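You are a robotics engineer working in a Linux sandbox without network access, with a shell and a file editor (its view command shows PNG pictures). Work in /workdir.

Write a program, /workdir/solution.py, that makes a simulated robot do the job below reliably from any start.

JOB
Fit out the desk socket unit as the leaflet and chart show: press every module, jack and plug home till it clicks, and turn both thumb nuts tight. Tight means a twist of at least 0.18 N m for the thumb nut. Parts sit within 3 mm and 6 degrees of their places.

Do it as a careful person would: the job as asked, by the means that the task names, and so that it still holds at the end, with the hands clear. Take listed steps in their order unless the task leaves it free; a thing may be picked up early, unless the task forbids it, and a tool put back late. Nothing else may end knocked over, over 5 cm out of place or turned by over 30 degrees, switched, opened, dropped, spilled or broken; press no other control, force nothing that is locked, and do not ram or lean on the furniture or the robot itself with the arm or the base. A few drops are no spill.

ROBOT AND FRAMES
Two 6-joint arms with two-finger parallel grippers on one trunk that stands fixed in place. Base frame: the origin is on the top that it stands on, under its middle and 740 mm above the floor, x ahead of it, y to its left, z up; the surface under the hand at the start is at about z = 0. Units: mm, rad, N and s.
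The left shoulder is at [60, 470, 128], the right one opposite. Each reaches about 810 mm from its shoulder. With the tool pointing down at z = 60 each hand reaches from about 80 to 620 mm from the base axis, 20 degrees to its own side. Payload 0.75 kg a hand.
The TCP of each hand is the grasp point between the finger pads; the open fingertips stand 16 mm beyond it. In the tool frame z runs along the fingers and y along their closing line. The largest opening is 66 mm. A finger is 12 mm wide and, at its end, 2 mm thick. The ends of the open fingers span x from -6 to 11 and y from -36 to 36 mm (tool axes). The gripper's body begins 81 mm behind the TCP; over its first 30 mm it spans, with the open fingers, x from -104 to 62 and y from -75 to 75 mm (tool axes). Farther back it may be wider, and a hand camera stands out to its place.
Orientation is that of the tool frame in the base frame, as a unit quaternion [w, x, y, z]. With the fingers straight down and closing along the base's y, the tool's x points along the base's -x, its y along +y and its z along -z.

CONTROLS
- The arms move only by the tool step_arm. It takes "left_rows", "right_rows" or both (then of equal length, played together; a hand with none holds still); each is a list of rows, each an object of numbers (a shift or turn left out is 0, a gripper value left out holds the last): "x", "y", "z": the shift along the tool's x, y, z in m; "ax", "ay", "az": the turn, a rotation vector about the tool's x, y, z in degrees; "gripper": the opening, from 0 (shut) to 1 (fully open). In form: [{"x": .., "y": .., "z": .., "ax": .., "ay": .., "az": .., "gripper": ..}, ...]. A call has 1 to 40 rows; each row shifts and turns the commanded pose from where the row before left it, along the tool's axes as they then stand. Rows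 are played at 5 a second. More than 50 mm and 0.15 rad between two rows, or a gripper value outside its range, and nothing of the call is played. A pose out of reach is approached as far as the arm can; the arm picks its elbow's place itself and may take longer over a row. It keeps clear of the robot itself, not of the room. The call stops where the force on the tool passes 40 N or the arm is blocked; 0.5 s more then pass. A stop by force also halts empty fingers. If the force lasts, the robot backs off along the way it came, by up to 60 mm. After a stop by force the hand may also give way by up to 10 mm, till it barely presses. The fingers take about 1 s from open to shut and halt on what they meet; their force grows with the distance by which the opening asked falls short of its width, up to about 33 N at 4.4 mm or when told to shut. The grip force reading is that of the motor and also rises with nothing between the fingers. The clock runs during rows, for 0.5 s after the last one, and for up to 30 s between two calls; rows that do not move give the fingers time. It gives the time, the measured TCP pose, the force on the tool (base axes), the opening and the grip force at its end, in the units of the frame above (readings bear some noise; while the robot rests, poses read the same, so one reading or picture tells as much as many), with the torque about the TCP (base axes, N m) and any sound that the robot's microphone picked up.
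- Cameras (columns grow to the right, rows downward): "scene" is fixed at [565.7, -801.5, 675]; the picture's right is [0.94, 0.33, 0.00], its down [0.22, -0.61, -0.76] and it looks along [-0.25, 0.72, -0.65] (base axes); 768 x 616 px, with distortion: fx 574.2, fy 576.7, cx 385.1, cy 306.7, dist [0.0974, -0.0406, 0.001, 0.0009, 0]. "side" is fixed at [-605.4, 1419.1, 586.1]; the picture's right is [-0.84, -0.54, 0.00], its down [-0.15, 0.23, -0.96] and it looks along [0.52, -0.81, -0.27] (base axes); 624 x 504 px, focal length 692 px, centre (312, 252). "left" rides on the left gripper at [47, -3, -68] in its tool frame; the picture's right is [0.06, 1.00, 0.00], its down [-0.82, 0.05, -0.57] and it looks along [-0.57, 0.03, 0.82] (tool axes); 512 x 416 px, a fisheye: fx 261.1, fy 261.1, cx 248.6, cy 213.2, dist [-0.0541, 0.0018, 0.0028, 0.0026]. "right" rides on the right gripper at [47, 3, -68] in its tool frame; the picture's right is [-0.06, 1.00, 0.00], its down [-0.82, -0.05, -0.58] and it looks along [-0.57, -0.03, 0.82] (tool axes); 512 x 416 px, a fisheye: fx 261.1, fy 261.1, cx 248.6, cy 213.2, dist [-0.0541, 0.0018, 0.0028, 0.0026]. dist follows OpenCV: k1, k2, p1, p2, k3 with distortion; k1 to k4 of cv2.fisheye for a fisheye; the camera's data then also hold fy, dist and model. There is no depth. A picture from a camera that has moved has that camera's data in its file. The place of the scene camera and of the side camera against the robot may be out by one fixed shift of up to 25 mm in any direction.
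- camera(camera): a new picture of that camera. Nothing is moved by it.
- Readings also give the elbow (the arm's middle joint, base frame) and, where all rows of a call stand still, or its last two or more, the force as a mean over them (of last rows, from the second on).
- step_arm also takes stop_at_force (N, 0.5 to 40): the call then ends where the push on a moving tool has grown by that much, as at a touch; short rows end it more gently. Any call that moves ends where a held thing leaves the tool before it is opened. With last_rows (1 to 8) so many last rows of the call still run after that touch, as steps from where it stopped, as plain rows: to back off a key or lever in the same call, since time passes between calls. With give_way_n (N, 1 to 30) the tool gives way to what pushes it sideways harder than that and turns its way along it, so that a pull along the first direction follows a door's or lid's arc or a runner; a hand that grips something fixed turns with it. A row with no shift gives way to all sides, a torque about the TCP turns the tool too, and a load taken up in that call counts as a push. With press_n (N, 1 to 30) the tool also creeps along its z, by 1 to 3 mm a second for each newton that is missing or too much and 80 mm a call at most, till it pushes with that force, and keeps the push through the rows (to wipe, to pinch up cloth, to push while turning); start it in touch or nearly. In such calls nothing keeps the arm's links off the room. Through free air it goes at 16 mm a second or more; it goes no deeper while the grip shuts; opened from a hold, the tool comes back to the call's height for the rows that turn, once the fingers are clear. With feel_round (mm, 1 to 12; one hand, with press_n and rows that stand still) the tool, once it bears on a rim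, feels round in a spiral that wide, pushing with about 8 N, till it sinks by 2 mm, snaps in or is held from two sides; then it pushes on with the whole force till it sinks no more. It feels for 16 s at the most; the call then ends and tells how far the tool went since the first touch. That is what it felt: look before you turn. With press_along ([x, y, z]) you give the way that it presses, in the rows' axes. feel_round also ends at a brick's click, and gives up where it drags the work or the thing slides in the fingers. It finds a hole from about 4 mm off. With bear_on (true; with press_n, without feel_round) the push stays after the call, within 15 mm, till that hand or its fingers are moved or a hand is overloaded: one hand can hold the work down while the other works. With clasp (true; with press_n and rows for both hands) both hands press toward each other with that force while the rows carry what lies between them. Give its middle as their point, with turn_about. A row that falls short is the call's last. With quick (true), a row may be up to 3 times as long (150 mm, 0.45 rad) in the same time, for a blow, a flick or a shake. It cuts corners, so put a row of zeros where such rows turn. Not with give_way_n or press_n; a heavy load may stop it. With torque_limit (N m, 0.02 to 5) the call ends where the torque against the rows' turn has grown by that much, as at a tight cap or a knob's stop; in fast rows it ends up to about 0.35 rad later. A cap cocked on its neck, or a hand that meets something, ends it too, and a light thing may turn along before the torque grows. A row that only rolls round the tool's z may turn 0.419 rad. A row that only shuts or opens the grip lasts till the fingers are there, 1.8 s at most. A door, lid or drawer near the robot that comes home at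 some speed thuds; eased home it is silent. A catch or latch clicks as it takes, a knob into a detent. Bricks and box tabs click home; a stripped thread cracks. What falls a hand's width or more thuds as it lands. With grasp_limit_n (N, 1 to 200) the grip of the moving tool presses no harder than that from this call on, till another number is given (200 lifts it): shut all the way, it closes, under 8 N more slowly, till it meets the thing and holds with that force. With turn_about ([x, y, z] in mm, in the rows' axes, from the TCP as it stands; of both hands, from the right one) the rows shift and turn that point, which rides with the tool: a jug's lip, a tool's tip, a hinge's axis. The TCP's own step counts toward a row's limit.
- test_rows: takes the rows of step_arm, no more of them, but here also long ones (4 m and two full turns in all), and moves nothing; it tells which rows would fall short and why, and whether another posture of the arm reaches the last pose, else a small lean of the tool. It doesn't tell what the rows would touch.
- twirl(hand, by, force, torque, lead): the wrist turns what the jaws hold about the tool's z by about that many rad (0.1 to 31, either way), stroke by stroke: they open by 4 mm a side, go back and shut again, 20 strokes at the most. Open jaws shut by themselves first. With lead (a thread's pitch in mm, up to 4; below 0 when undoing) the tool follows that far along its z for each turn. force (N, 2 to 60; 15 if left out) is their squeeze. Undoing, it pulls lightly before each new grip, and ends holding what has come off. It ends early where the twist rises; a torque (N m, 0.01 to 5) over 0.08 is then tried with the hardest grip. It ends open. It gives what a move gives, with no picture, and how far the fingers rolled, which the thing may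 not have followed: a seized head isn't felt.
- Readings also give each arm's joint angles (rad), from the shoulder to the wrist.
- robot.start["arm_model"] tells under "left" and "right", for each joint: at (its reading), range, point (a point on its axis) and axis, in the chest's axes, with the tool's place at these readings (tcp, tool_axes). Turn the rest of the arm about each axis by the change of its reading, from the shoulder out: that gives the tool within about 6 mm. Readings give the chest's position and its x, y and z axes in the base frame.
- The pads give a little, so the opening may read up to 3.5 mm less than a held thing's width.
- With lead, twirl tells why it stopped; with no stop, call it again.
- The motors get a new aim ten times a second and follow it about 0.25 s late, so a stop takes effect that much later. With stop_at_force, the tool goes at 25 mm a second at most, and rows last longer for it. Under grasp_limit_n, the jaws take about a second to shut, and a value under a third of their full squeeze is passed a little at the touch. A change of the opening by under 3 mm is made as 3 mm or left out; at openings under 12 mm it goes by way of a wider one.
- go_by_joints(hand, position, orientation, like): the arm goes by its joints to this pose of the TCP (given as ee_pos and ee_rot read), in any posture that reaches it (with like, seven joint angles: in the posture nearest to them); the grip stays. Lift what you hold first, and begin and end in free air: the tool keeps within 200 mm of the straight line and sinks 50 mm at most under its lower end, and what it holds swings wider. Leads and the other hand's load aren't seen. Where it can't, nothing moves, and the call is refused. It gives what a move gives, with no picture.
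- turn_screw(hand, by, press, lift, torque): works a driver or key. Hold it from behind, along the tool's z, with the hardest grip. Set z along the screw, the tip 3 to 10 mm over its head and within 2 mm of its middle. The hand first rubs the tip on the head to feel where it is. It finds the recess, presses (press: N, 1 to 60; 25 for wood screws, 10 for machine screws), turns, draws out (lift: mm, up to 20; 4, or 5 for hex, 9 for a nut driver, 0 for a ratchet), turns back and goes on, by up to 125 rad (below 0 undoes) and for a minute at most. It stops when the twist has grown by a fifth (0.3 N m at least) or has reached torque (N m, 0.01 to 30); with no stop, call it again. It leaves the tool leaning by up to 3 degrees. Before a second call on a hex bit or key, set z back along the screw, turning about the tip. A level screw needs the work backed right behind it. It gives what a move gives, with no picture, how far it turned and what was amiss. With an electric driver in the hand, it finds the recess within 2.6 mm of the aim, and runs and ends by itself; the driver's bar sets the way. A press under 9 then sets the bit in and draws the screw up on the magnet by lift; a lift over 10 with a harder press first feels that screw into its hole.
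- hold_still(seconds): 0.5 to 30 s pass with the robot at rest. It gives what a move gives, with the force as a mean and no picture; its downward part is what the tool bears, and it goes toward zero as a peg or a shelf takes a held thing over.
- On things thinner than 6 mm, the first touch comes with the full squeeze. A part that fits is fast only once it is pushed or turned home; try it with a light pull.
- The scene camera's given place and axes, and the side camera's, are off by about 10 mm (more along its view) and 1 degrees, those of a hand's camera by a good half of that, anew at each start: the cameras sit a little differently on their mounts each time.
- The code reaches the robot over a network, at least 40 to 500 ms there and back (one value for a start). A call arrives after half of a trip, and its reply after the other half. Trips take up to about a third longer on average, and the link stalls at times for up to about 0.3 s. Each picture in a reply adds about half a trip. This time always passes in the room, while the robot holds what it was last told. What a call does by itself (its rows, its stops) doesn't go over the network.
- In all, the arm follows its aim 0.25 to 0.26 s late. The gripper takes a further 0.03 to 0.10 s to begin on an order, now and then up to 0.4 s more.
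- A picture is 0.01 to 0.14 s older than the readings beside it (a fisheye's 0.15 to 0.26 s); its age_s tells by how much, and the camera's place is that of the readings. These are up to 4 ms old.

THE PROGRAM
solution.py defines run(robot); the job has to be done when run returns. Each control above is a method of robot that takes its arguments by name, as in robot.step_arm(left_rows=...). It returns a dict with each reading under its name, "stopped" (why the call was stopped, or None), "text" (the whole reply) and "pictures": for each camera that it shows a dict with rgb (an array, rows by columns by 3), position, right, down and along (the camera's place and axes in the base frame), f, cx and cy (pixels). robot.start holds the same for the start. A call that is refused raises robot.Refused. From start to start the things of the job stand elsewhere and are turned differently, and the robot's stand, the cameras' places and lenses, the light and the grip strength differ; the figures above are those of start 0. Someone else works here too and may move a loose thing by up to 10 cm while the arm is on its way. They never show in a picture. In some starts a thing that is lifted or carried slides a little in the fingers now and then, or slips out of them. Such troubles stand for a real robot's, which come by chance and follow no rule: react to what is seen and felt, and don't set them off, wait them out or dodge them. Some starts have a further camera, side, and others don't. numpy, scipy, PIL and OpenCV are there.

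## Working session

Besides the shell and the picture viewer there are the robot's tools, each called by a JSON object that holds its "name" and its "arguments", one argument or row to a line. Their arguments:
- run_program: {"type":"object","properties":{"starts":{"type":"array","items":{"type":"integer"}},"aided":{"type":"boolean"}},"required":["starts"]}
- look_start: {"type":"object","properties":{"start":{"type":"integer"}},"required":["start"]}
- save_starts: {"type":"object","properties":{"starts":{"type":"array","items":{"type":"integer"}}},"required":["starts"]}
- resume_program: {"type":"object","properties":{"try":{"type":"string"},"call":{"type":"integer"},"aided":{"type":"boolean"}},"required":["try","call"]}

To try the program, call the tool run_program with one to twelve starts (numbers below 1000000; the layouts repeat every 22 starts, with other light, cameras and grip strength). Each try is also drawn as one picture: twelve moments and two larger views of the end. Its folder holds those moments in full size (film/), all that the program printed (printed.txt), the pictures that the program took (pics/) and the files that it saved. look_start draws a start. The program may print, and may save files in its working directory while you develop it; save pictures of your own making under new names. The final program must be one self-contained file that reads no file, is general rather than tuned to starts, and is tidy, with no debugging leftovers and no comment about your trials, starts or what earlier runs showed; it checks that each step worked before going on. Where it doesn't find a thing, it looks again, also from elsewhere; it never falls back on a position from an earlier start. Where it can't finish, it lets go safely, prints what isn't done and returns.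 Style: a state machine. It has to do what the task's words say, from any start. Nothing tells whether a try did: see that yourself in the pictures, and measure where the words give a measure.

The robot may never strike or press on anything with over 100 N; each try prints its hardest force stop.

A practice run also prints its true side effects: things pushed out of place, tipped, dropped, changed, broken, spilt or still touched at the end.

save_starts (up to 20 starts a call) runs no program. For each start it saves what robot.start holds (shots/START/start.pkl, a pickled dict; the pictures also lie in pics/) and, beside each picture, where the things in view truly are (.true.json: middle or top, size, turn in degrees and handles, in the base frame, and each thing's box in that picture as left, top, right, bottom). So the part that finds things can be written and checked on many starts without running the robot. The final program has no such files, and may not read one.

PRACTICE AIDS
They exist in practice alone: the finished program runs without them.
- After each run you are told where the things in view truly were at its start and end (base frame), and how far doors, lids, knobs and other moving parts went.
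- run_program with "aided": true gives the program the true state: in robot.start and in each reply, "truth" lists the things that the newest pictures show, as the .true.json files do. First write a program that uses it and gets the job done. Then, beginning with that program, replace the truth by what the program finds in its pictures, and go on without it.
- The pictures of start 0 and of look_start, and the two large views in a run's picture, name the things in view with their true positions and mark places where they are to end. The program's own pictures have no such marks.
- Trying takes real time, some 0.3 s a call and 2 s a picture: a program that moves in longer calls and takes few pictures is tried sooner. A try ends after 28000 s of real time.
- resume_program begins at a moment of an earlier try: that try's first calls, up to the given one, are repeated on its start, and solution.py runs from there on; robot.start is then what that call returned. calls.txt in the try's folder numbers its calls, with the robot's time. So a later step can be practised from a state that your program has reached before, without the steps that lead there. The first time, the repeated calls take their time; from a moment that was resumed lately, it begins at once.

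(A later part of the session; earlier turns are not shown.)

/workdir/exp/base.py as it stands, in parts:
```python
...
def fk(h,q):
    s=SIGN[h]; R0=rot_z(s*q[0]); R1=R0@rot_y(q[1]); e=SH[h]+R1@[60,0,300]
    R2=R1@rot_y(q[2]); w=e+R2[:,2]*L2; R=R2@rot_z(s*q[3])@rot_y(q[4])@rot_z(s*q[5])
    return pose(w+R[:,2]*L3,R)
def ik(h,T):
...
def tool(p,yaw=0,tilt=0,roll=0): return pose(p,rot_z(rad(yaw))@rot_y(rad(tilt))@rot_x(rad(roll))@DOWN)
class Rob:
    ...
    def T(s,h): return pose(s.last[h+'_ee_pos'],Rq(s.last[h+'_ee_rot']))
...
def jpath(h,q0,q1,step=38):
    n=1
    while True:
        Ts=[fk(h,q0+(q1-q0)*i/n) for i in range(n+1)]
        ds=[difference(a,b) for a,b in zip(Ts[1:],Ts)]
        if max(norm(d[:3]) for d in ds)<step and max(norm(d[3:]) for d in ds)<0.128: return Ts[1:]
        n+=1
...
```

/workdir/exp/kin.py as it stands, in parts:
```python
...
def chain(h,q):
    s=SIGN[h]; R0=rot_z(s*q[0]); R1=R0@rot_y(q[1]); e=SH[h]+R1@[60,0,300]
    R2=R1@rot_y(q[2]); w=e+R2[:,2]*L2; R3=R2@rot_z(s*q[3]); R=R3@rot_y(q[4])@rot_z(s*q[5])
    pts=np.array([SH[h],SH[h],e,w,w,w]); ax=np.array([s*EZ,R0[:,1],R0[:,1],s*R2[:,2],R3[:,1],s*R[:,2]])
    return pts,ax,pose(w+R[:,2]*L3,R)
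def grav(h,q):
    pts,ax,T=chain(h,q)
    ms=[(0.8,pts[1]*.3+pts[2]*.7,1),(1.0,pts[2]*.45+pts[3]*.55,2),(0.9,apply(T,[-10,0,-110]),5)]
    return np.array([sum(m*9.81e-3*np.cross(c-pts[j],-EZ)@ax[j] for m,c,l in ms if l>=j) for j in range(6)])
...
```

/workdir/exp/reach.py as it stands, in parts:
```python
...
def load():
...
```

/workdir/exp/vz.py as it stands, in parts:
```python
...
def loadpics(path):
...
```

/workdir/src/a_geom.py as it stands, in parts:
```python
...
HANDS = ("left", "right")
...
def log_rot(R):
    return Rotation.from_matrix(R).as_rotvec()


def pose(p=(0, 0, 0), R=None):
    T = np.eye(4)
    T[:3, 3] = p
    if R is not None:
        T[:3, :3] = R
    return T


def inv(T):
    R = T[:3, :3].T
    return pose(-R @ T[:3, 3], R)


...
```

View /workdir/v/a.png

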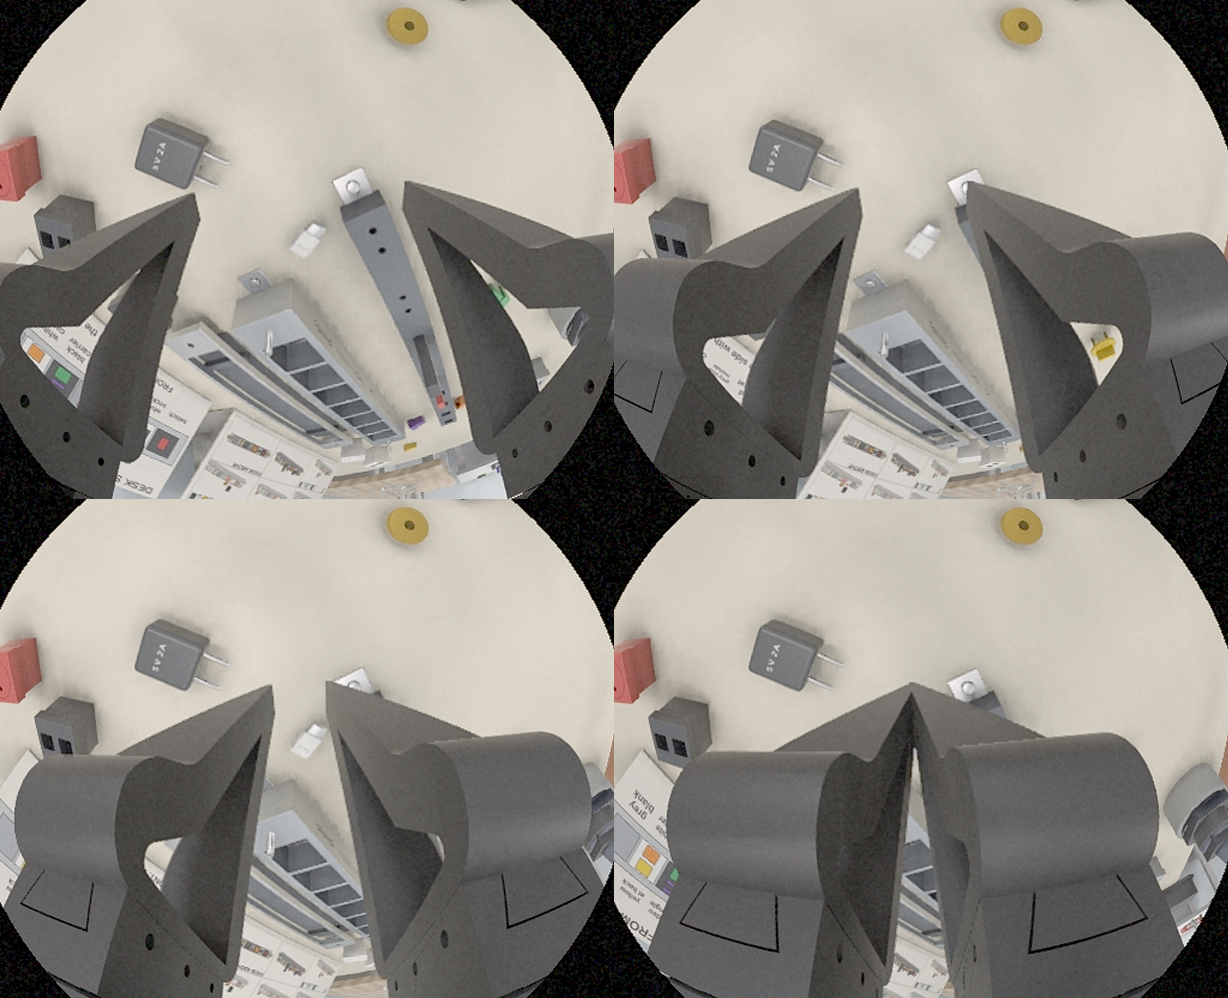

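View /workdir/v/b.png

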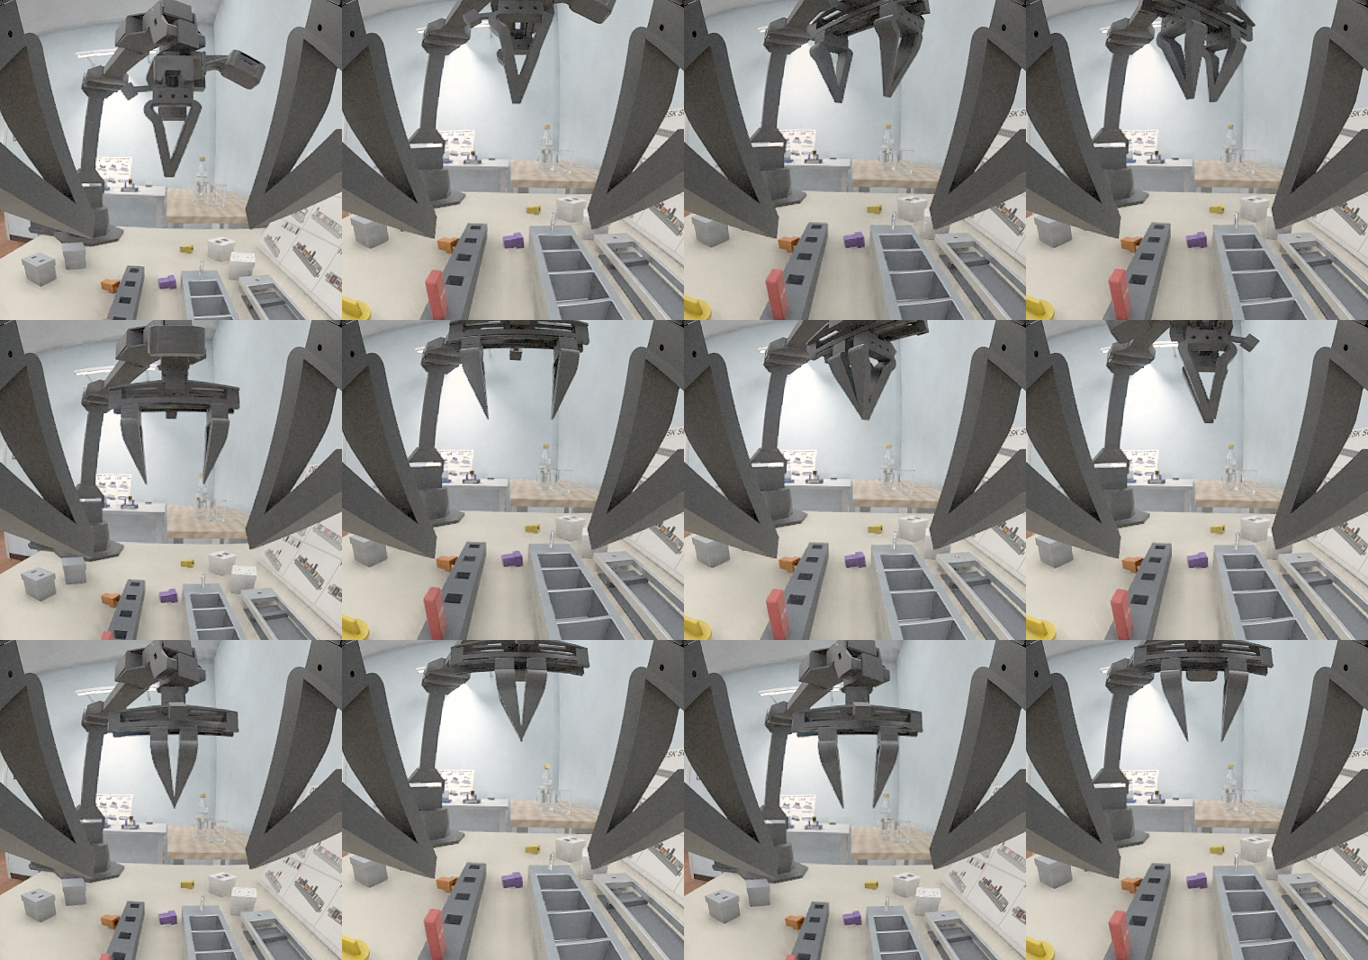

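```bash
cd /workdir; python exp/kin.py 2>&1 | grep -A2 "'base'" | cut -c1-230; python - <<'E'
import pickle,numpy as np,sys
sys.path.insert(0,'exp')
from base import *
np.set_printoptions(suppress=True,precision=2,linewidth=200)
for s in (0,1,2,3,23):
    st=pickle.load(open(f'shots/{s}/start.pkl','rb'))
    for h in HANDS:
        p=st['pictures'][h]; C=pose(p['position'],np.array([p['right'],p['down'],p['along']]).T)
        q=np.delete(st[h+'_joint angles'],2); T=fk(h,q); M=inv(pose(st[h+'_ee_pos'],T[:3,:3]))@C
        print(s,h,M[:3,3],np.degrees(log_rot(M[:3,:3])),T[:3,3]-st[h+'_ee_pos'], np.array(st['arm_model'][h]['joints'][0]['point'] if 'joints' in st['arm_model'][h] else 0),st['chest position'])
print(st['arm_model']['left'])
E
```

```text
left 20 ['off', 'sag', 'mount', 'base', 'gain', 'lash'] med abs [0.12 0.16 0.1  0.1  0.08 0.11] rms 0.23
   off [-0.13 -0.83  0.63  1.01  1.7   0.68] sag [ 0.    0.06 -0.19  0.31  0.37 -0.15] mount [-0.16 -2.39  3.12] [ 0.34 -0.03 -0.68]
   base [ 6.43  0.9  -2.75] [-0.06  0.05  0.13] gain [ 0.06 -0.34  0.05  0.18  0.11 -0.02] lash [ 0.01 -0.01  0.02  0.01  0.    0.03]
--
right 24 ['off', 'sag', 'mount', 'base', 'gain', 'lash'] med abs [0.19 0.16 0.21 0.1  0.12 0.1 ] rms 0.24
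   off [ 0.03  0.76  0.07 -0.19 -1.15 -0.9 ] sag [ 0.   -0.13  0.09 -0.1  -0.2   0.32] mount [-2.89  3.06 -0.05] [-0.31  0.07 -0.9 ]
   base [-3.19  0.1  -2.21] [ 0.03 -0.44  0.03] gain [-0.05  0.79 -0.07  0.    0.07 -0.03] lash [-0.   -0.   -0.   -0.01 -0.   -0.01]
--
left 17 ['off', 'sag', 'mount', 'base', 'gain', 'lash'] med abs [0.09 0.1  0.08 0.12 0.09 0.04] rms 0.40
   off [ 0.39  0.52 -0.2  -2.69  0.94 -0.08] sag [ 0.   -0.01  0.16  0.21 -0.01 -1.61] mount [-1.57  0.12 -0.39] [-0.04  0.06  0.08]
   base [ 3.61 -2.19 -2.15] [-0.19 -0.99 -0.39] gain [0.25 0.29 0.19 0.02 0.28 0.02] lash [ 0.   -0.01  0.01  0.01  0.02 -0.  ]
--
right 24 ['off', 'sag', 'mount', 'base', 'gain', 'lash'] med abs [0.26 0.17 0.1  0.13 0.16 0.1 ] rms 0.23
   off [-0.05  0.14  0.44  0.66 -1.38 -2.21] sag [-0.    0.04 -0.12 -0.04 -0.12  1.56] mount [-3.68 -0.1  -4.36] [ 0.35  0.18 -2.21]
   base [-4.99 -2.14 -3.14] [ 0.13 -0.63 -0.05] gain [-0.02 -0.19  0.12 -0.01  0.12 -0.01] lash [0.02 0.01 0.   0.01 0.   0.02]
0 left [ 47.59  -3.84 -69.33] [-28.18 -26.69  83.6 ] [ 0.4   0.07 -0.64] 0 [0.1, 0.0, 128.0]
0 right [ 47.23   4.21 -69.29] [-26.92 -28.64  90.26] [-0.47  0.29  0.08] 0 [0.1, 0.0, 128.0]
1 left [ 47.97  -2.11 -69.47] [-28.17 -26.57  83.6 ] [ 0.4  -0.32 -0.7 ] 0 [-0.0, 0.1, 127.9]
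1 right [ 46.12   2.47 -69.05] [-26.91 -28.74  90.22] [0.33 0.53 0.29] 0 [-0.0, 0.1, 127.9]
2 left [ 48.56  -3.41 -69.35] [-28.15 -26.6   83.57] [ 0.11 -0.2  -0.49] 0 [0.1, -0.0, 127.9]
2 right [ 46.32   3.18 -69.05] [-26.86 -28.59  90.3 ] [ 0.13  0.1  -0.24] 0 [0.1, -0.0, 127.9]
3 left [ 48.25  -2.44 -69.08] [-28.24 -26.56  83.53] [ 0.35 -0.43 -0.29] 0 [0.1, -0.1, 127.9]
3 right [ 46.3    2.61 -68.94] [-26.97 -28.65  90.17] [-0.12  0.36  0.1 ] 0 [0.1, -0.1, 127.9]
23 left [ 49.05  -3.89 -68.18] [-28.09 -26.3   83.65] [ 0.76 -0.31  0.14] 0 [-0.1, -0.1, 128.1]
23 right [ 46.59   3.46 -69.01] [-26.88 -28.55  90.27] [-0.02  0.3  -0.05] 0 [-0.1, -0.1, 128.1]
{'at': [0.58381, 0.10332, 0.0, 1.41791, 0.0, 1.6359, 0.5798], 'range': [[-3.05433, 3.05433], [-1.81514, 1.22173], [0.0, 0.0], [0.03491, 3.10669], [-3.05433, 3.05433], [-1.8326, 2.19911], [-3.05433, 3.05433]], 'point': [[60.0, 470.0, -48.0], [60.0, 470.0, 0.0], [60.0, 470.0, 0.0], [135.2, 420.3, 292.3], [301.9, 310.2, 302.2], [385.2, 255.2, 307.2], [383.9, 256.1, 202.5]], 'axis': [[0.0, 0.0, -1.0], [0.5512, 0.8344, 0.0], [0.0, 0.0, 0.0], [0.5512, 0.8344, 0.0], [-0.8334, 0.5505, -0.0497], [0.5512, 0.8344, 0.0], [0.0129, -0.0085, 0.9999]], 'slides': [False, False, False, False, False, False, False], 'tcp': [382.7, 256.9, 107.5], 'tool_axes': [[-0.9999, 0.0031, 0.0121], [0.0032, 1.0, 0.0084], [-0.0121, 0.0085, -0.9999]]}
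```

```bash
cd /workdir; cat > /tmp/a.py <<'E'
import sys; sys.path.insert(0,'/workdir/exp')
from vz import *
for run in ('008_start0','004_start10'):
  V=loadpics(f'runs/{run}/log.pkl')
  for h in HANDS:
    W=[v for v in V if v.h==h]
    A=np.array([np.r_[(inv(pose(v.tcp[:3,3],fk(h,v.q)[:3,:3]))@v.T0)[:3,3], np.degrees(log_rot((inv(fk(h,v.q))@v.T0)[:3,:3])),(inv(fk(h,v.q))@v.T0)[:3,3],fk(h,v.q)[:3,3]-v.tcp[:3,3], np.degrees(log_rot((inv(v.tcp)@v.T0)[:3,:3]))] for v in W])
    print(run,h,len(W)); print(A.mean(0)); print(A.std(0))
print(V[3].e['pic']['position'],V[3].e['pic']['right'],V[3].e['pic'].keys())
E
python /tmp/a.py
```

```text
008_start0 left 25
[ 46.82  -3.21 -69.47 -28.18 -26.5   83.55  46.79  -3.22 -69.62   0.14  -0.3   -0.17 -28.13 -26.45  83.62]
[0.96 0.85 0.3  0.09 0.11 0.07 0.81 0.72 0.42 0.28 0.22 0.33 0.09 0.09 0.07]
008_start0 right 70
[ 46.61   2.9  -68.76 -26.89 -28.58  90.22  46.57   3.01 -68.93   0.32   0.27  -0.14 -26.86 -28.54  90.17]
[0.88 0.76 0.48 0.1  0.09 0.07 0.77 0.63 0.46 0.28 0.26 0.32 0.09 0.08 0.06]
004_start10 left 26
[ 47.6   -2.76 -69.32 -28.11 -26.51  83.53  47.65  -2.65 -69.41   0.13  -0.35  -0.15 -28.06 -26.49  83.61]
[0.44 0.83 0.21 0.1  0.08 0.06 0.66 1.08 0.39 0.32 0.21 0.35 0.09 0.09 0.06]
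004_start10 right 26
[ 46.67   2.88 -68.96 -26.88 -28.61  90.22  46.7    2.68 -69.05   0.23   0.38  -0.13 -26.85 -28.57  90.2 ]
[0.51 0.81 0.24 0.1  0.07 0.05 0.56 0.83 0.28 0.29 0.31 0.29 0.09 0.09 0.05]
[202.2 190.4 282.6] [ 0.46  0.88 -0.09] dict_keys(['position', 'right', 'down', 'along', 'f', 'cx', 'cy', 'fy', 'dist', 'model', 'age_s', 'rgb'])
```

```bash
cd /workdir; cat > solution.py <<'E'
import sys; sys.path.insert(0,'/workdir/exp')
from base import *
def quat(R): q=Rotation.from_matrix(R).as_quat(); return [float(q[3]),*map(float,q[:3])]
def run(robot):
    R=Rob(robot); rng=np.random.default_rng(1); log=[]
    def rec(r,tag):
        R.last=r; log.append(dict(tag=tag,t=r['t'],**{h:dict(cmd=ik(h,R.cmd[h]),T=R.T(h),q=R.q(h),F=r[h+'_ft_force']) for h in HANDS}))
    def both(qs,tag,rest=1,holds=0):
        rows={}
        for h in HANDS:
            P=[]; q=ik(h,R.cmd[h])
            for q1 in qs[h]: P+=jpath(h,q,q1); q=q1
            rows[h],R.cmd[h]=R.rows(h,P,40)
        n=max(map(len,rows.values()))+rest
        r=robot.step_arm(**{h+'_rows':rows[h]+[{'x':0.0}]*(n-len(rows[h])) for h in HANDS})
        if r['stopped'] or 'reach' in r['text']: print(r['text'][-200:])
        rec(r,tag)
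        for i in range(holds): rec(robot.hold_still(seconds=0.5),'hold')
    rec(robot.start,'start')
    for h,s in (('left',1),('right',-1)):
        T=tool([330,s*200,200]); r=robot.go_by_joints(hand=h,position=T[:3,3].tolist(),orientation=quat(T[:3,:3])); R.cmd[h]=T; rec(r,'gbj')
    for i in range(4): rec(robot.hold_still(seconds=0.5),'hold')
    for p,yaw in (((340,130,130),0),((340,130,130),-80),((250,380,110),30)):
        q0={h:ik(h,tool((p[0],s*p[1],p[2]),s*yaw)) for h,s in (('left',1),('right',-1))}
        both({h:[q0[h]] for h in HANDS},'big',holds=6)
        rec(robot.hold_still(seconds=5),'hold5')
        for i in range(22):
            sc=rng.choice([.004,.008,.015,.03])
            both({h:[q0[h]+rng.normal(size=6)*sc] for h in HANDS},'small',holds=2 if i%3==0 else 0)
        for i in range(6):
            c={h:q0[h]+rng.normal(size=6)*.02 for h in HANDS}; A=np.array([.006,.02,.016,.008,.009,.007])
            both({h:[c[h]+A*a for a in (1.2,-1,.8,-.6,.4,-.2,0)] if i%2 else [c[h]+A*a for a in (1.2,1.2,-.9,-.9,.6,.6,-.3,-.3,0)] for h in HANDS},'dither%d'%(i%2),holds=1)
    pickle.dump(log,open('log.pkl','wb'))
E
```

```text
(no output)
```

{"name": "run_program", "arguments": {
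  "starts": [0,1,10],
  "aided": true
}}

```text
start 0: the program ran to its end; ended at 320 s after 180 calls; force stops 0; side effects: none; picture: runs/009_start0/film.png
truly, at the start (base frame, mm): top frame middle [445.0, -15.0, 17.0], turned -90.0 degrees; switch module middle [444.0, -270.0, 24.0], turned -92.0 degrees; socket module middle [434.0, 233.0, 21.0], turned 162.0 degrees; socket module middle [464.0, -457.0, 21.0], turned 51.0 degrees; charging module middle [73.0, 151.0, 21.0], turned -139.0 degrees; jack carrier middle [453.0, -371.0, 21.0], turned -135.0 degrees; jack carrier middle [415.0, 333.0, 21.0], turned 125.0 degrees; blank module middle [104.0, 253.0, 21.0], turned -152.0 degrees; network jack middle [339.0, 371.0, 9.0], turned 66.0 degrees; video jack middle [292.0, 197.0, 9.0], turned 101.0 degrees; network jack middle [198.0, 174.0, 9.0], turned 64.0 degrees; audio jack middle [142.0, -95.0, 9.0], turned -145.0 degrees; memory stick middle [235.0, 5.0, 40.0], turned -90.0 degrees; receiver dongle middle [283.0, -248.0, 4.0], turned 116.0 degrees; video dongle middle [235.0, -95.0, 50.0], turned -90.0 degrees; phone charger middle [322.0, -352.0, 12.0], turned 32.0 degrees
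truly, at the end (base frame, mm): top frame middle [445.0, -15.0, 17.0], turned -90.0 degrees; switch module middle [444.0, -270.0, 24.0], turned -92.0 degrees; socket module middle [434.0, 233.0, 21.0], turned 162.0 degrees; socket module middle [464.0, -457.0, 21.0], turned 51.0 degrees; charging module middle [73.0, 151.0, 21.0], turned -139.0 degrees; jack carrier middle [453.0, -371.0, 21.0], turned -135.0 degrees; jack carrier middle [415.0, 333.0, 21.0], turned 125.0 degrees; blank module middle [104.0, 253.0, 21.0], turned -152.0 degrees; network jack middle [339.0, 371.0, 9.0], turned 66.0 degrees; video jack middle [292.0, 197.0, 9.0], turned 101.0 degrees; network jack middle [198.0, 174.0, 9.0], turned 64.0 degrees; audio jack middle [142.0, -95.0, 9.0], turned -145.0 degrees; memory stick middle [235.0, 5.0, 40.0], turned -90.0 degrees; receiver dongle middle [283.0, -248.0, 4.0], turned 116.0 degrees; video dongle middle [235.0, -95.0, 50.0], turned -90.0 degrees; phone charger middle [322.0, -352.0, 12.0], turned 32.0 degrees

start 1: the program ran to its end; ended at 295 s after 180 calls; force stops 0; side effects: none; picture: runs/009_start1/film.png
truly, at the start (base frame, mm): top frame middle [445.0, -15.0, 17.0], turned -90.0 degrees; switch module middle [256.0, -467.0, 24.0], turned -109.0 degrees; socket module middle [293.0, 339.0, 21.0], turned 134.0 degrees; socket module middle [353.0, -508.0, 21.0], turned -53.0 degrees; charging module middle [428.0, 439.0, 21.0], turned 77.0 degrees; jack carrier middle [276.0, -346.0, 21.0], turned -108.0 degrees; jack carrier middle [327.0, 461.0, 21.0], turned 166.0 degrees; blank module middle [423.0, 232.0, 21.0], turned -6.0 degrees; network jack middle [178.0, 63.0, 9.0], turned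 136.0 degrees; video jack middle [277.0, -36.0, 9.0], turned 76.0 degrees; network jack middle [273.0, 150.0, 9.0], turned 83.0 degrees; audio jack middle [118.0, 223.0, 9.0], turned -25.0 degrees; memory stick middle [235.0, 5.0, 40.0], turned -90.0 degrees; receiver dongle middle [347.0, -101.0, 8.0], turned 92.0 degrees; video dongle middle [235.0, -95.0, 50.0], turned -90.0 degrees; phone charger middle [432.0, -380.0, 12.0], turned 113.0 degrees
truly, at the end (base frame, mm): top frame middle [445.0, -15.0, 17.0], turned -90.0 degrees; switch module middle [256.0, -467.0, 24.0], turned -109.0 degrees; socket module middle [293.0, 339.0, 21.0], turned 134.0 degrees; socket module middle [353.0, -508.0, 21.0], turned -53.0 degrees; charging module middle [428.0, 439.0, 21.0], turned 77.0 degrees; jack carrier middle [276.0, -346.0, 21.0], turned -108.0 degrees; jack carrier middle [327.0, 461.0, 21.0], turned 166.0 degrees; blank module middle [423.0, 232.0, 21.0], turned -6.0 degrees; network jack middle [178.0, 63.0, 9.0], turned 136.0 degrees; video jack middle [277.0, -36.0, 9.0], turned 76.0 degrees; network jack middle [273.0, 150.0, 9.0], turned 83.0 degrees; audio jack middle [118.0, 223.0, 9.0], turned -25.0 degrees; memory stick middle [235.0, 5.0, 40.0], turned -90.0 degrees; receiver dongle middle [347.0, -101.0, 8.0], turned 92.0 degrees; video dongle middle [235.0, -95.0, 50.0], turned -90.0 degrees; phone charger middle [432.0, -380.0, 12.0], turned 113.0 degrees

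start 10: the program ran to its end; ended at 254 s after 180 calls; force stops 0; side effects: none; picture: runs/009_start10/film.png
truly, at the start (base frame, mm): top frame middle [395.0, -65.0, 17.0], turned -90.0 degrees; switch module middle [62.0, -233.0, 24.0], turned 56.0 degrees; socket module middle [408.0, 209.0, 21.0], turned 161.0 degrees; socket module middle [347.0, -420.0, 21.0], turned -12.0 degrees; charging module middle [307.0, 323.0, 21.0], turned 120.0 degrees; jack carrier middle [257.0, -449.0, 21.0], turned -79.0 degrees; jack carrier middle [188.0, 330.0, 21.0], turned 130.0 degrees; blank module middle [18.0, 114.0, 21.0], turned -28.0 degrees; network jack middle [287.0, 218.0, 9.0], turned 86.0 degrees; video jack middle [231.0, 90.0, 9.0], turned -86.0 degrees; network jack middle [230.0, 37.0, 9.0], turned -86.0 degrees; audio jack middle [239.0, -44.0, 9.0], turned 158.0 degrees; memory stick middle [185.0, -45.0, 40.0], turned -90.0 degrees; receiver dongle middle [452.0, -221.0, 4.0], turned -121.0 degrees; video dongle middle [185.0, -145.0, 50.0], turned -90.0 degrees; phone charger middle [371.0, -339.0, 12.0], turned -90.0 degrees
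truly, at the end (base frame, mm): top frame middle [395.0, -65.0, 17.0], turned -90.0 degrees; switch module middle [62.0, -233.0, 24.0], turned 56.0 degrees; socket module middle [408.0, 209.0, 21.0], turned 161.0 degrees; socket module middle [347.0, -420.0, 21.0], turned -12.0 degrees; charging module middle [307.0, 323.0, 21.0], turned 120.0 degrees; jack carrier middle [257.0, -449.0, 21.0], turned -79.0 degrees; jack carrier middle [188.0, 330.0, 21.0], turned 130.0 degrees; blank module middle [18.0, 114.0, 21.0], turned -28.0 degrees; network jack middle [287.0, 218.0, 9.0], turned 86.0 degrees; video jack middle [231.0, 90.0, 9.0], turned -86.0 degrees; network jack middle [230.0, 37.0, 9.0], turned -86.0 degrees; audio jack middle [239.0, -44.0, 9.0], turned 158.0 degrees; memory stick middle [185.0, -45.0, 40.0], turned -90.0 degrees; receiver dongle middle [452.0, -221.0, 4.0], turned -121.0 degrees; video dongle middle [185.0, -145.0, 50.0], turned -90.0 degrees; phone charger middle [371.0, -339.0, 12.0], turned -90.0 degrees
```

```bash
cd /workdir; cat > /tmp/a.py <<'E'
import sys; sys.path.insert(0,'/workdir/exp')
from base import *
np.set_printoptions(suppress=True,precision=1,linewidth=200)
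L=pickle.load(open('runs/009_start0/log.pkl','rb'))
h='left'
for e in L[:15]: print(e['tag'],e['t'],(ik(h,e[h]['T'])-e[h]['cmd'])*1000,(e[h]['q']-e[h]['cmd'])*1000,e[h]['T'][:3,3]-fk(h,e[h]['cmd'])[:3,3])
for s in (0,1,10):
  L=pickle.load(open(f'runs/009_start{s}/log.pkl','rb'))
  for h in HANDS:
    print(s,h)
    for tag in ('small','big'):
      D=np.array([[np.r_[b[h]['T'][:3,3]-a[h]['T'][:3,3]],np.r_[c[h]['T'][:3,3]-b[h]['T'][:3,3]]] for a,b,c in zip(L,L[1:],L[2:]) if a['tag']==tag and b['tag']=='hold' and c['tag']=='hold'])
      print('  ',tag,'after-move rms %.2f %.2f'%tuple(np.sqrt((D**2).sum(2).mean(0))),end='')
    print()
    for tag in ('dither0','dither1'):
      E=np.array([(b[h]['q']-b[h]['cmd'])*1000 for a,b in zip(L,L[1:]) if a['tag']==tag]).reshape(3,3,6)
      print('  ',tag,*E.mean(1),E.std(1).mean(0))
E
python /tmp/a.py
```

```text
start 0.0 [0. 0. 0. 0. 0. 0.] [-1.8  2.1 -0.3  1.7  0.6 -0.5] [-0.  0. -0.]
gbj 1.4 [-2.   4.7 -3.  -0.   6.8 -6. ] [-1.4  7.7 -4.5  0.   9.3 -5.4] [ 0.3  0.8 -0.9]
gbj 3.7 [-1.1  5.6 -2.1 -1.4  6.4 -5. ] [-1.4  7.7 -3.5  0.   8.3 -5.4] [ 0.2  0.8 -1.5]
hold 5.3 [-0.9  5.4 -0.9 -1.4  5.4 -4.8] [-1.4  7.7 -3.5  0.   8.3 -5.4] [ 0.1  0.8 -1.8]
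hold 6.9 [-1.1  5.8  0.7 -0.   4.9 -5.1] [-1.4  9.7 -3.5  0.   8.3 -5.4] [-0.2  0.8 -2.4]
hold 8.5 [-1.1  7.7 -1.1 -0.   7.5 -5.1] [-1.4  9.7 -1.5  0.   6.3 -5.4] [-0.2  0.8 -2.6]
hold 10.0 [-1.1  7.3  0.4 -0.   6.4 -5.1] [-1.4  9.7 -1.5  0.   6.3 -5.4] [-0.3  0.9 -2.9]
big 11.9 [-1.2  5.7 10.1 -0.5  9.8 -5.1] [-0.9  7.1  7.9  0.  11.4 -5.9] [-2.5  4.  -5.4]
hold 13.5 [-1.1  6.8  8.1 -0.5 10.7 -5. ] [-0.9  7.1  5.9  0.  11.4 -5.9] [-2.3  3.7 -5.3]
hold 15.0 [-0.5  6.8  7.8 -2.   9.8 -4. ] [-0.9  9.1  5.9  0.   9.4 -5.9] [-2.1  3.5 -5.2]
hold 16.5 [-0.9  6.3  7.7 -0.7  8.7 -4.8] [-0.9  9.1  4.9  0.   9.4 -5.9] [-2.   3.3 -5. ]
hold 18.1 [-1.   7.2  6.1 -0.7  9.5 -4.8] [-0.9  9.1  4.9  0.   9.4 -5.9] [-1.8  3.1 -4.9]
hold 19.6 [-0.9  7.9  5.  -0.7  9.9 -4.7] [-0.9  9.1  2.9  0.   9.4 -5.9] [-1.7  2.9 -4.9]
hold 21.1 [-0.8  8.6  3.9 -0.7 10.2 -4.6] [-0.9  9.1  2.9  0.   9.4 -5.9] [-1.6  2.7 -4.9]
hold5 27.2 [-0.6  8.4  4.2 -1.   7.4 -4.4] [-0.9 11.1  0.9  0.   9.4 -5.9] [-1.3  2.3 -4.9]
0 left
   small after-move rms 0.38 0.29   big after-move rms 0.37 0.38
   dither0 [-1.7 17.8  4.5  0.9  0.5 -3.7] [ 0.7 16.4  8.3  0.8 -1.6 -1.5] [-1.1  7.5  8.4 -0.3 -1.5  0.3] [1.9 1.6 1.1 0.9 1.5 2.6]
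   dither1 [-1.4 19.7  4.8  0.8  2.7 -2.5] [-0.2 16.7  9.6 -0.2 -1.7  1.6] [-1.5  7.5  7.7  0.   0.2 -2.6] [2.  1.6 2.8 0.4 1.9 1.7]
0 right
   small after-move rms 0.47 0.39   big after-move rms 0.39 0.45
   dither0 [ 0.1 16.5  4.9  2.1  0.  -0.1] [ 1.7 18.1  6.4 -1.3  0.3 -0.9] [ 8.2  7.1  9.2 -2.4 -1.6  5. ] [0.8 2.2 2.4 0.9 2.8 1.5]
   dither1 [ 1.5 20.4  6.5 -0.6 -1.2  1.8] [ 0.4 21.7  7.6  0.1 -3.   0.7] [ 5.1  6.2 10.4  1.  -2.   5.6] [1.6 3.  3.9 1.  2.1 2.1]
1 left
   small after-move rms 0.78 0.28   big after-move rms 0.39 0.49
   dither0 [ 2.  18.1  3.5 -0.5  0.8 -0. ] [-0.3 14.  10.  -3.6 -1.9 -1.2] [ 1.9 11.1  5.7  0.   1.1  1.6] [2.8 0.9 2.2 1.6 0.9 2.8]
   dither1 [-0.1 24.   1.5  1.5  4.1  1.2] [ 0.1 16.7  8.9 -3.9 -1.7 -1.4] [-1.5  8.2  5.3  0.7 -2.2 -0.6] [2.1 2.  2.1 1.1 1.2 2.9]
1 right
   small after-move rms 0.39 0.34   big after-move rms 0.29 0.29
   dither0 [ 0.5 13.5  8.9  0.7 -0.7 -1.8] [ 1.3 16.1  7.4 -0.6 -1.4  1.1] [ 5.5  8.4  7.8  2.6 -4.3  5.3] [1.8 2.3 2.7 0.5 1.1 1.9]
   dither1 [ 2.2 21.1  5.5  0.7 -0.6  0.1] [ 0.4 19.4  5.6 -1.5  1.7 -0.9] [ 6.4  6.6  7.7  1.  -1.   6.3] [1.6 1.4 1.4 0.8 1.7 2. ]
10 left
   small after-move rms 0.41 0.23   big after-move rms 0.52 0.29
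   dither0 [ 0.6 18.1  5.2  1.5  0.5 -0.4] [-0.3 16.7  5.  -1.6  1.4 -0.2] [-3.4  4.1  8.4 -0.3  0.8 -3.1] [0.9 2.  2.5 1.2 2.6 2.2]
   dither1 [ 2.3 21.   8.5 -0.8 -1.3  1.2] [-0.2 15.  10.6 -1.6 -2.   0.9] [-2.5  2.2  9.   0.  -0.2 -3.6] [2.7 3.3 2.1 0.9 2.  2.9]
10 right
   small after-move rms 0.44 0.33   big after-move rms 0.43 0.25
   dither0 [ 0.5 19.1  3.9  0.4 -0.7 -1.8] [ 2.3 14.8  8.4 -1.3 -1.4  0.4] [ 2.2 10.4  8.2  1.2 -4.9  1.6] [3.1 2.4 4.8 1.  4.1 2.7]
   dither1 [-1.1 23.7  3.5 -1.3 -1.6 -2.9] [ 1.4 22.7  3.9 -2.9 -0.3  2.4] [ 2.8  8.2 10.  -0.4 -4.7  3.6] [1.8 2.7 4.  0.7 3.5 2.8]
```

```bash
cd /workdir; cat > /tmp/a.py <<'E'
import sys; sys.path.insert(0,'/workdir/exp')
from kin import *
np.set_printoptions(suppress=True,precision=1,linewidth=200)
A=np.array([.006,.02,.016,.008,.009,.007])
for s in (0,1,10):
  L=pickle.load(open(f'runs/009_start{s}/log.pkl','rb'))[6:]
  for h in HANDS:
    G=[grav(h,e[h]['cmd']) for e in L]
    J=[]
    for e in L:
        p,a,T=chain(h,e[h]['cmd']); J.append(np.vstack([np.cross(a,T[:3,3]-p).T,a.T]))
    def res(x,show=False):
        half,b,g,tau,hl,off=x[:6],x[6:12],x[12:18],x[18:24],x[24:30],x[30:36]; out=[]; 
        for i in range(1,len(L)):
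            e=L[i]; c=e[h]['cmd']; bias=(b+g*G[i])/1000+np.linalg.solve(J[i],np.r_[off[:3],fk(h,c)[:3,:3]@off[3:]/1000]); hh=(half+hl*np.abs(G[i]))/1000
            if i==1: q=c+bias
            dt=e['t']-L[i-1]['t']; k=np.exp(-np.abs(tau)/100*(dt-0.7))
            q=cb+(q-cb)*k if i>1 else q
            seq={'dither1':(1.2,-1,.8,-.6,.4,-.2,0),'dither0':(1.2,-.9,.6,-.3,0)}.get(e['tag'],(0,))
            for a in seq: q=np.clip(q,c+bias+A*a-hh,c+bias+A*a+hh)
            cb=c+bias
            out.append(np.r_[e[h]['T'][:3,3]-fk(h,q)[:3,3],(e[h]['q']-q)*150]*(0.2 if len(seq)>1 else 1))
        out=np.array(out)
        if show: return out
        return np.r_[out.ravel(),x[6:12]*.3,x[12:18]*.05,(tau-8)*.1,hl*.3,off*.05]
    x0=np.r_[4,12,11,5,6,5,np.zeros(12),np.ones(6)*8,np.zeros(12)]
    r=least_squares(res,x0,loss='soft_l1',f_scale=.5,max_nfev=15); x=r.x; o=res(x,True)
    print(s,h,'rms',o[:,:3].std(0).round(2).tolist(),o[:,3:].std(0)/.15,'\n  half',x[:6],'hl',x[24:30],'b',x[6:12],'g',x[12:18],'rate',x[18:24],'off',x[30:])
print(G[5],G[-1])
E
time python /tmp/a.py
```

```text
0 left rms [0.68, 0.72, 1.36] [2.1 3.1 2.5 2.1 2.8 3.3] 
  half [ 2.8  4.  21.   2.5  2.6  2.6] hl [ 0.   1.  -3.5 -0.5  0.1  0. ] b [-0.4  0.9  1.2  1.3 -0.6 -0. ] g [  0.    1.8   1.9 -18.   -6.7   0.2] rate [12.9  3.3  9.5  9.6  9.4  1. ] off [ 0.3 -0.1  0.1 -1.6  1.8  1. ]
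0 right rms [0.64, 0.9, 1.39] [2.2 4.  3.4 2.  3.2 2.9] 
  half [ 2.4  1.2 46.7  2.5  3.3  2.3] hl [ 0.   1.5 -9.8 -0.1  0.  -0. ] b [ 0.2  3.4 -7.  -0.4  0.1 -0. ] g [-0.   1.7  3.9 25.9 -0.7  0.4] rate [10.7  1.1  2.6 11.5  9.6  0.8] off [ 0.1  0.4  0.2 -0.6 -1.4 -0. ]
1 left rms [0.64, 0.96, 1.52] [2.2 4.4 3.5 1.8 3.  3.1] 
  half [ 1.8  1.5 31.5  1.5  2.8  2.2] hl [-0.   1.5 -6.1  0.3  0.2 -0. ] b [ 1.1  0.7  0.  -0.3 -0.3  0. ] g [ 0.   1.7  2.5  3.7 -1.1  1.3] rate [ 7.5  5.  17.7  8.8 18.7  6.6] off [ 1.  -0.1 -0.4 -0.3  0.9 -1. ]
1 right rms [0.55, 0.68, 0.87] [2.2 2.5 3.2 1.8 2.8 3. ] 
  half [ 2.3  2.1 28.9  1.6  2.4  1.5] hl [-0.   1.3 -5.6 -0.2  0.1 -0. ] b [ 0.4 -0.8 -0.9 -1.1  0.5 -0. ] g [ 0.   2.   2.8 31.8  7.7  1. ] rate [ 7.1  4.9 12.2  8.2  7.4  9.2] off [ 0.5  1.1  0.2 -1.2 -1.1 -0.6]
10 left rms [0.93, 0.82, 1.18] [2.7 4.2 4.2 2.2 3.4 3.6] 
  half [1.7 0.8 6.  1.9 3.7 1.9] hl [-0.   1.6 -0.2  0.2 -0.3 -0. ] b [ 3.7  7.2  1.2 -3.6  0.3  0.1] g [ 0.   1.1  1.6  8.3 -4.2  0.6] rate [12.5 14.4  7.5 11.3  8.8  5.9] off [ 1.   0.1  0.3  3.8  0.7 -4.3]
10 right rms [0.88, 0.86, 1.45] [3.2 2.9 4.4 1.9 4.1 4. ] 
  half [2.2 2.5 9.3 2.  2.7 2.3] hl [-0.   1.2 -0.3 -0.1 -0.1  0. ] b [ 2.8 -2.3 -2.   0.8  1.5  0.1] g [0.  1.6 3.4 3.6 5.9 0.1] rate [7.6 6.  8.1 8.  7.7 7.8] off [ 1.8  0.7 -1.4  1.3 -0.7  1. ]
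[0.  7.8 4.2 0.1 0.1 0. ] [ 0.   2.4  3.9  0.1  0.  -0. ]
real	0m58.316s
user	1m3.617s
sys	0m0.132s
```

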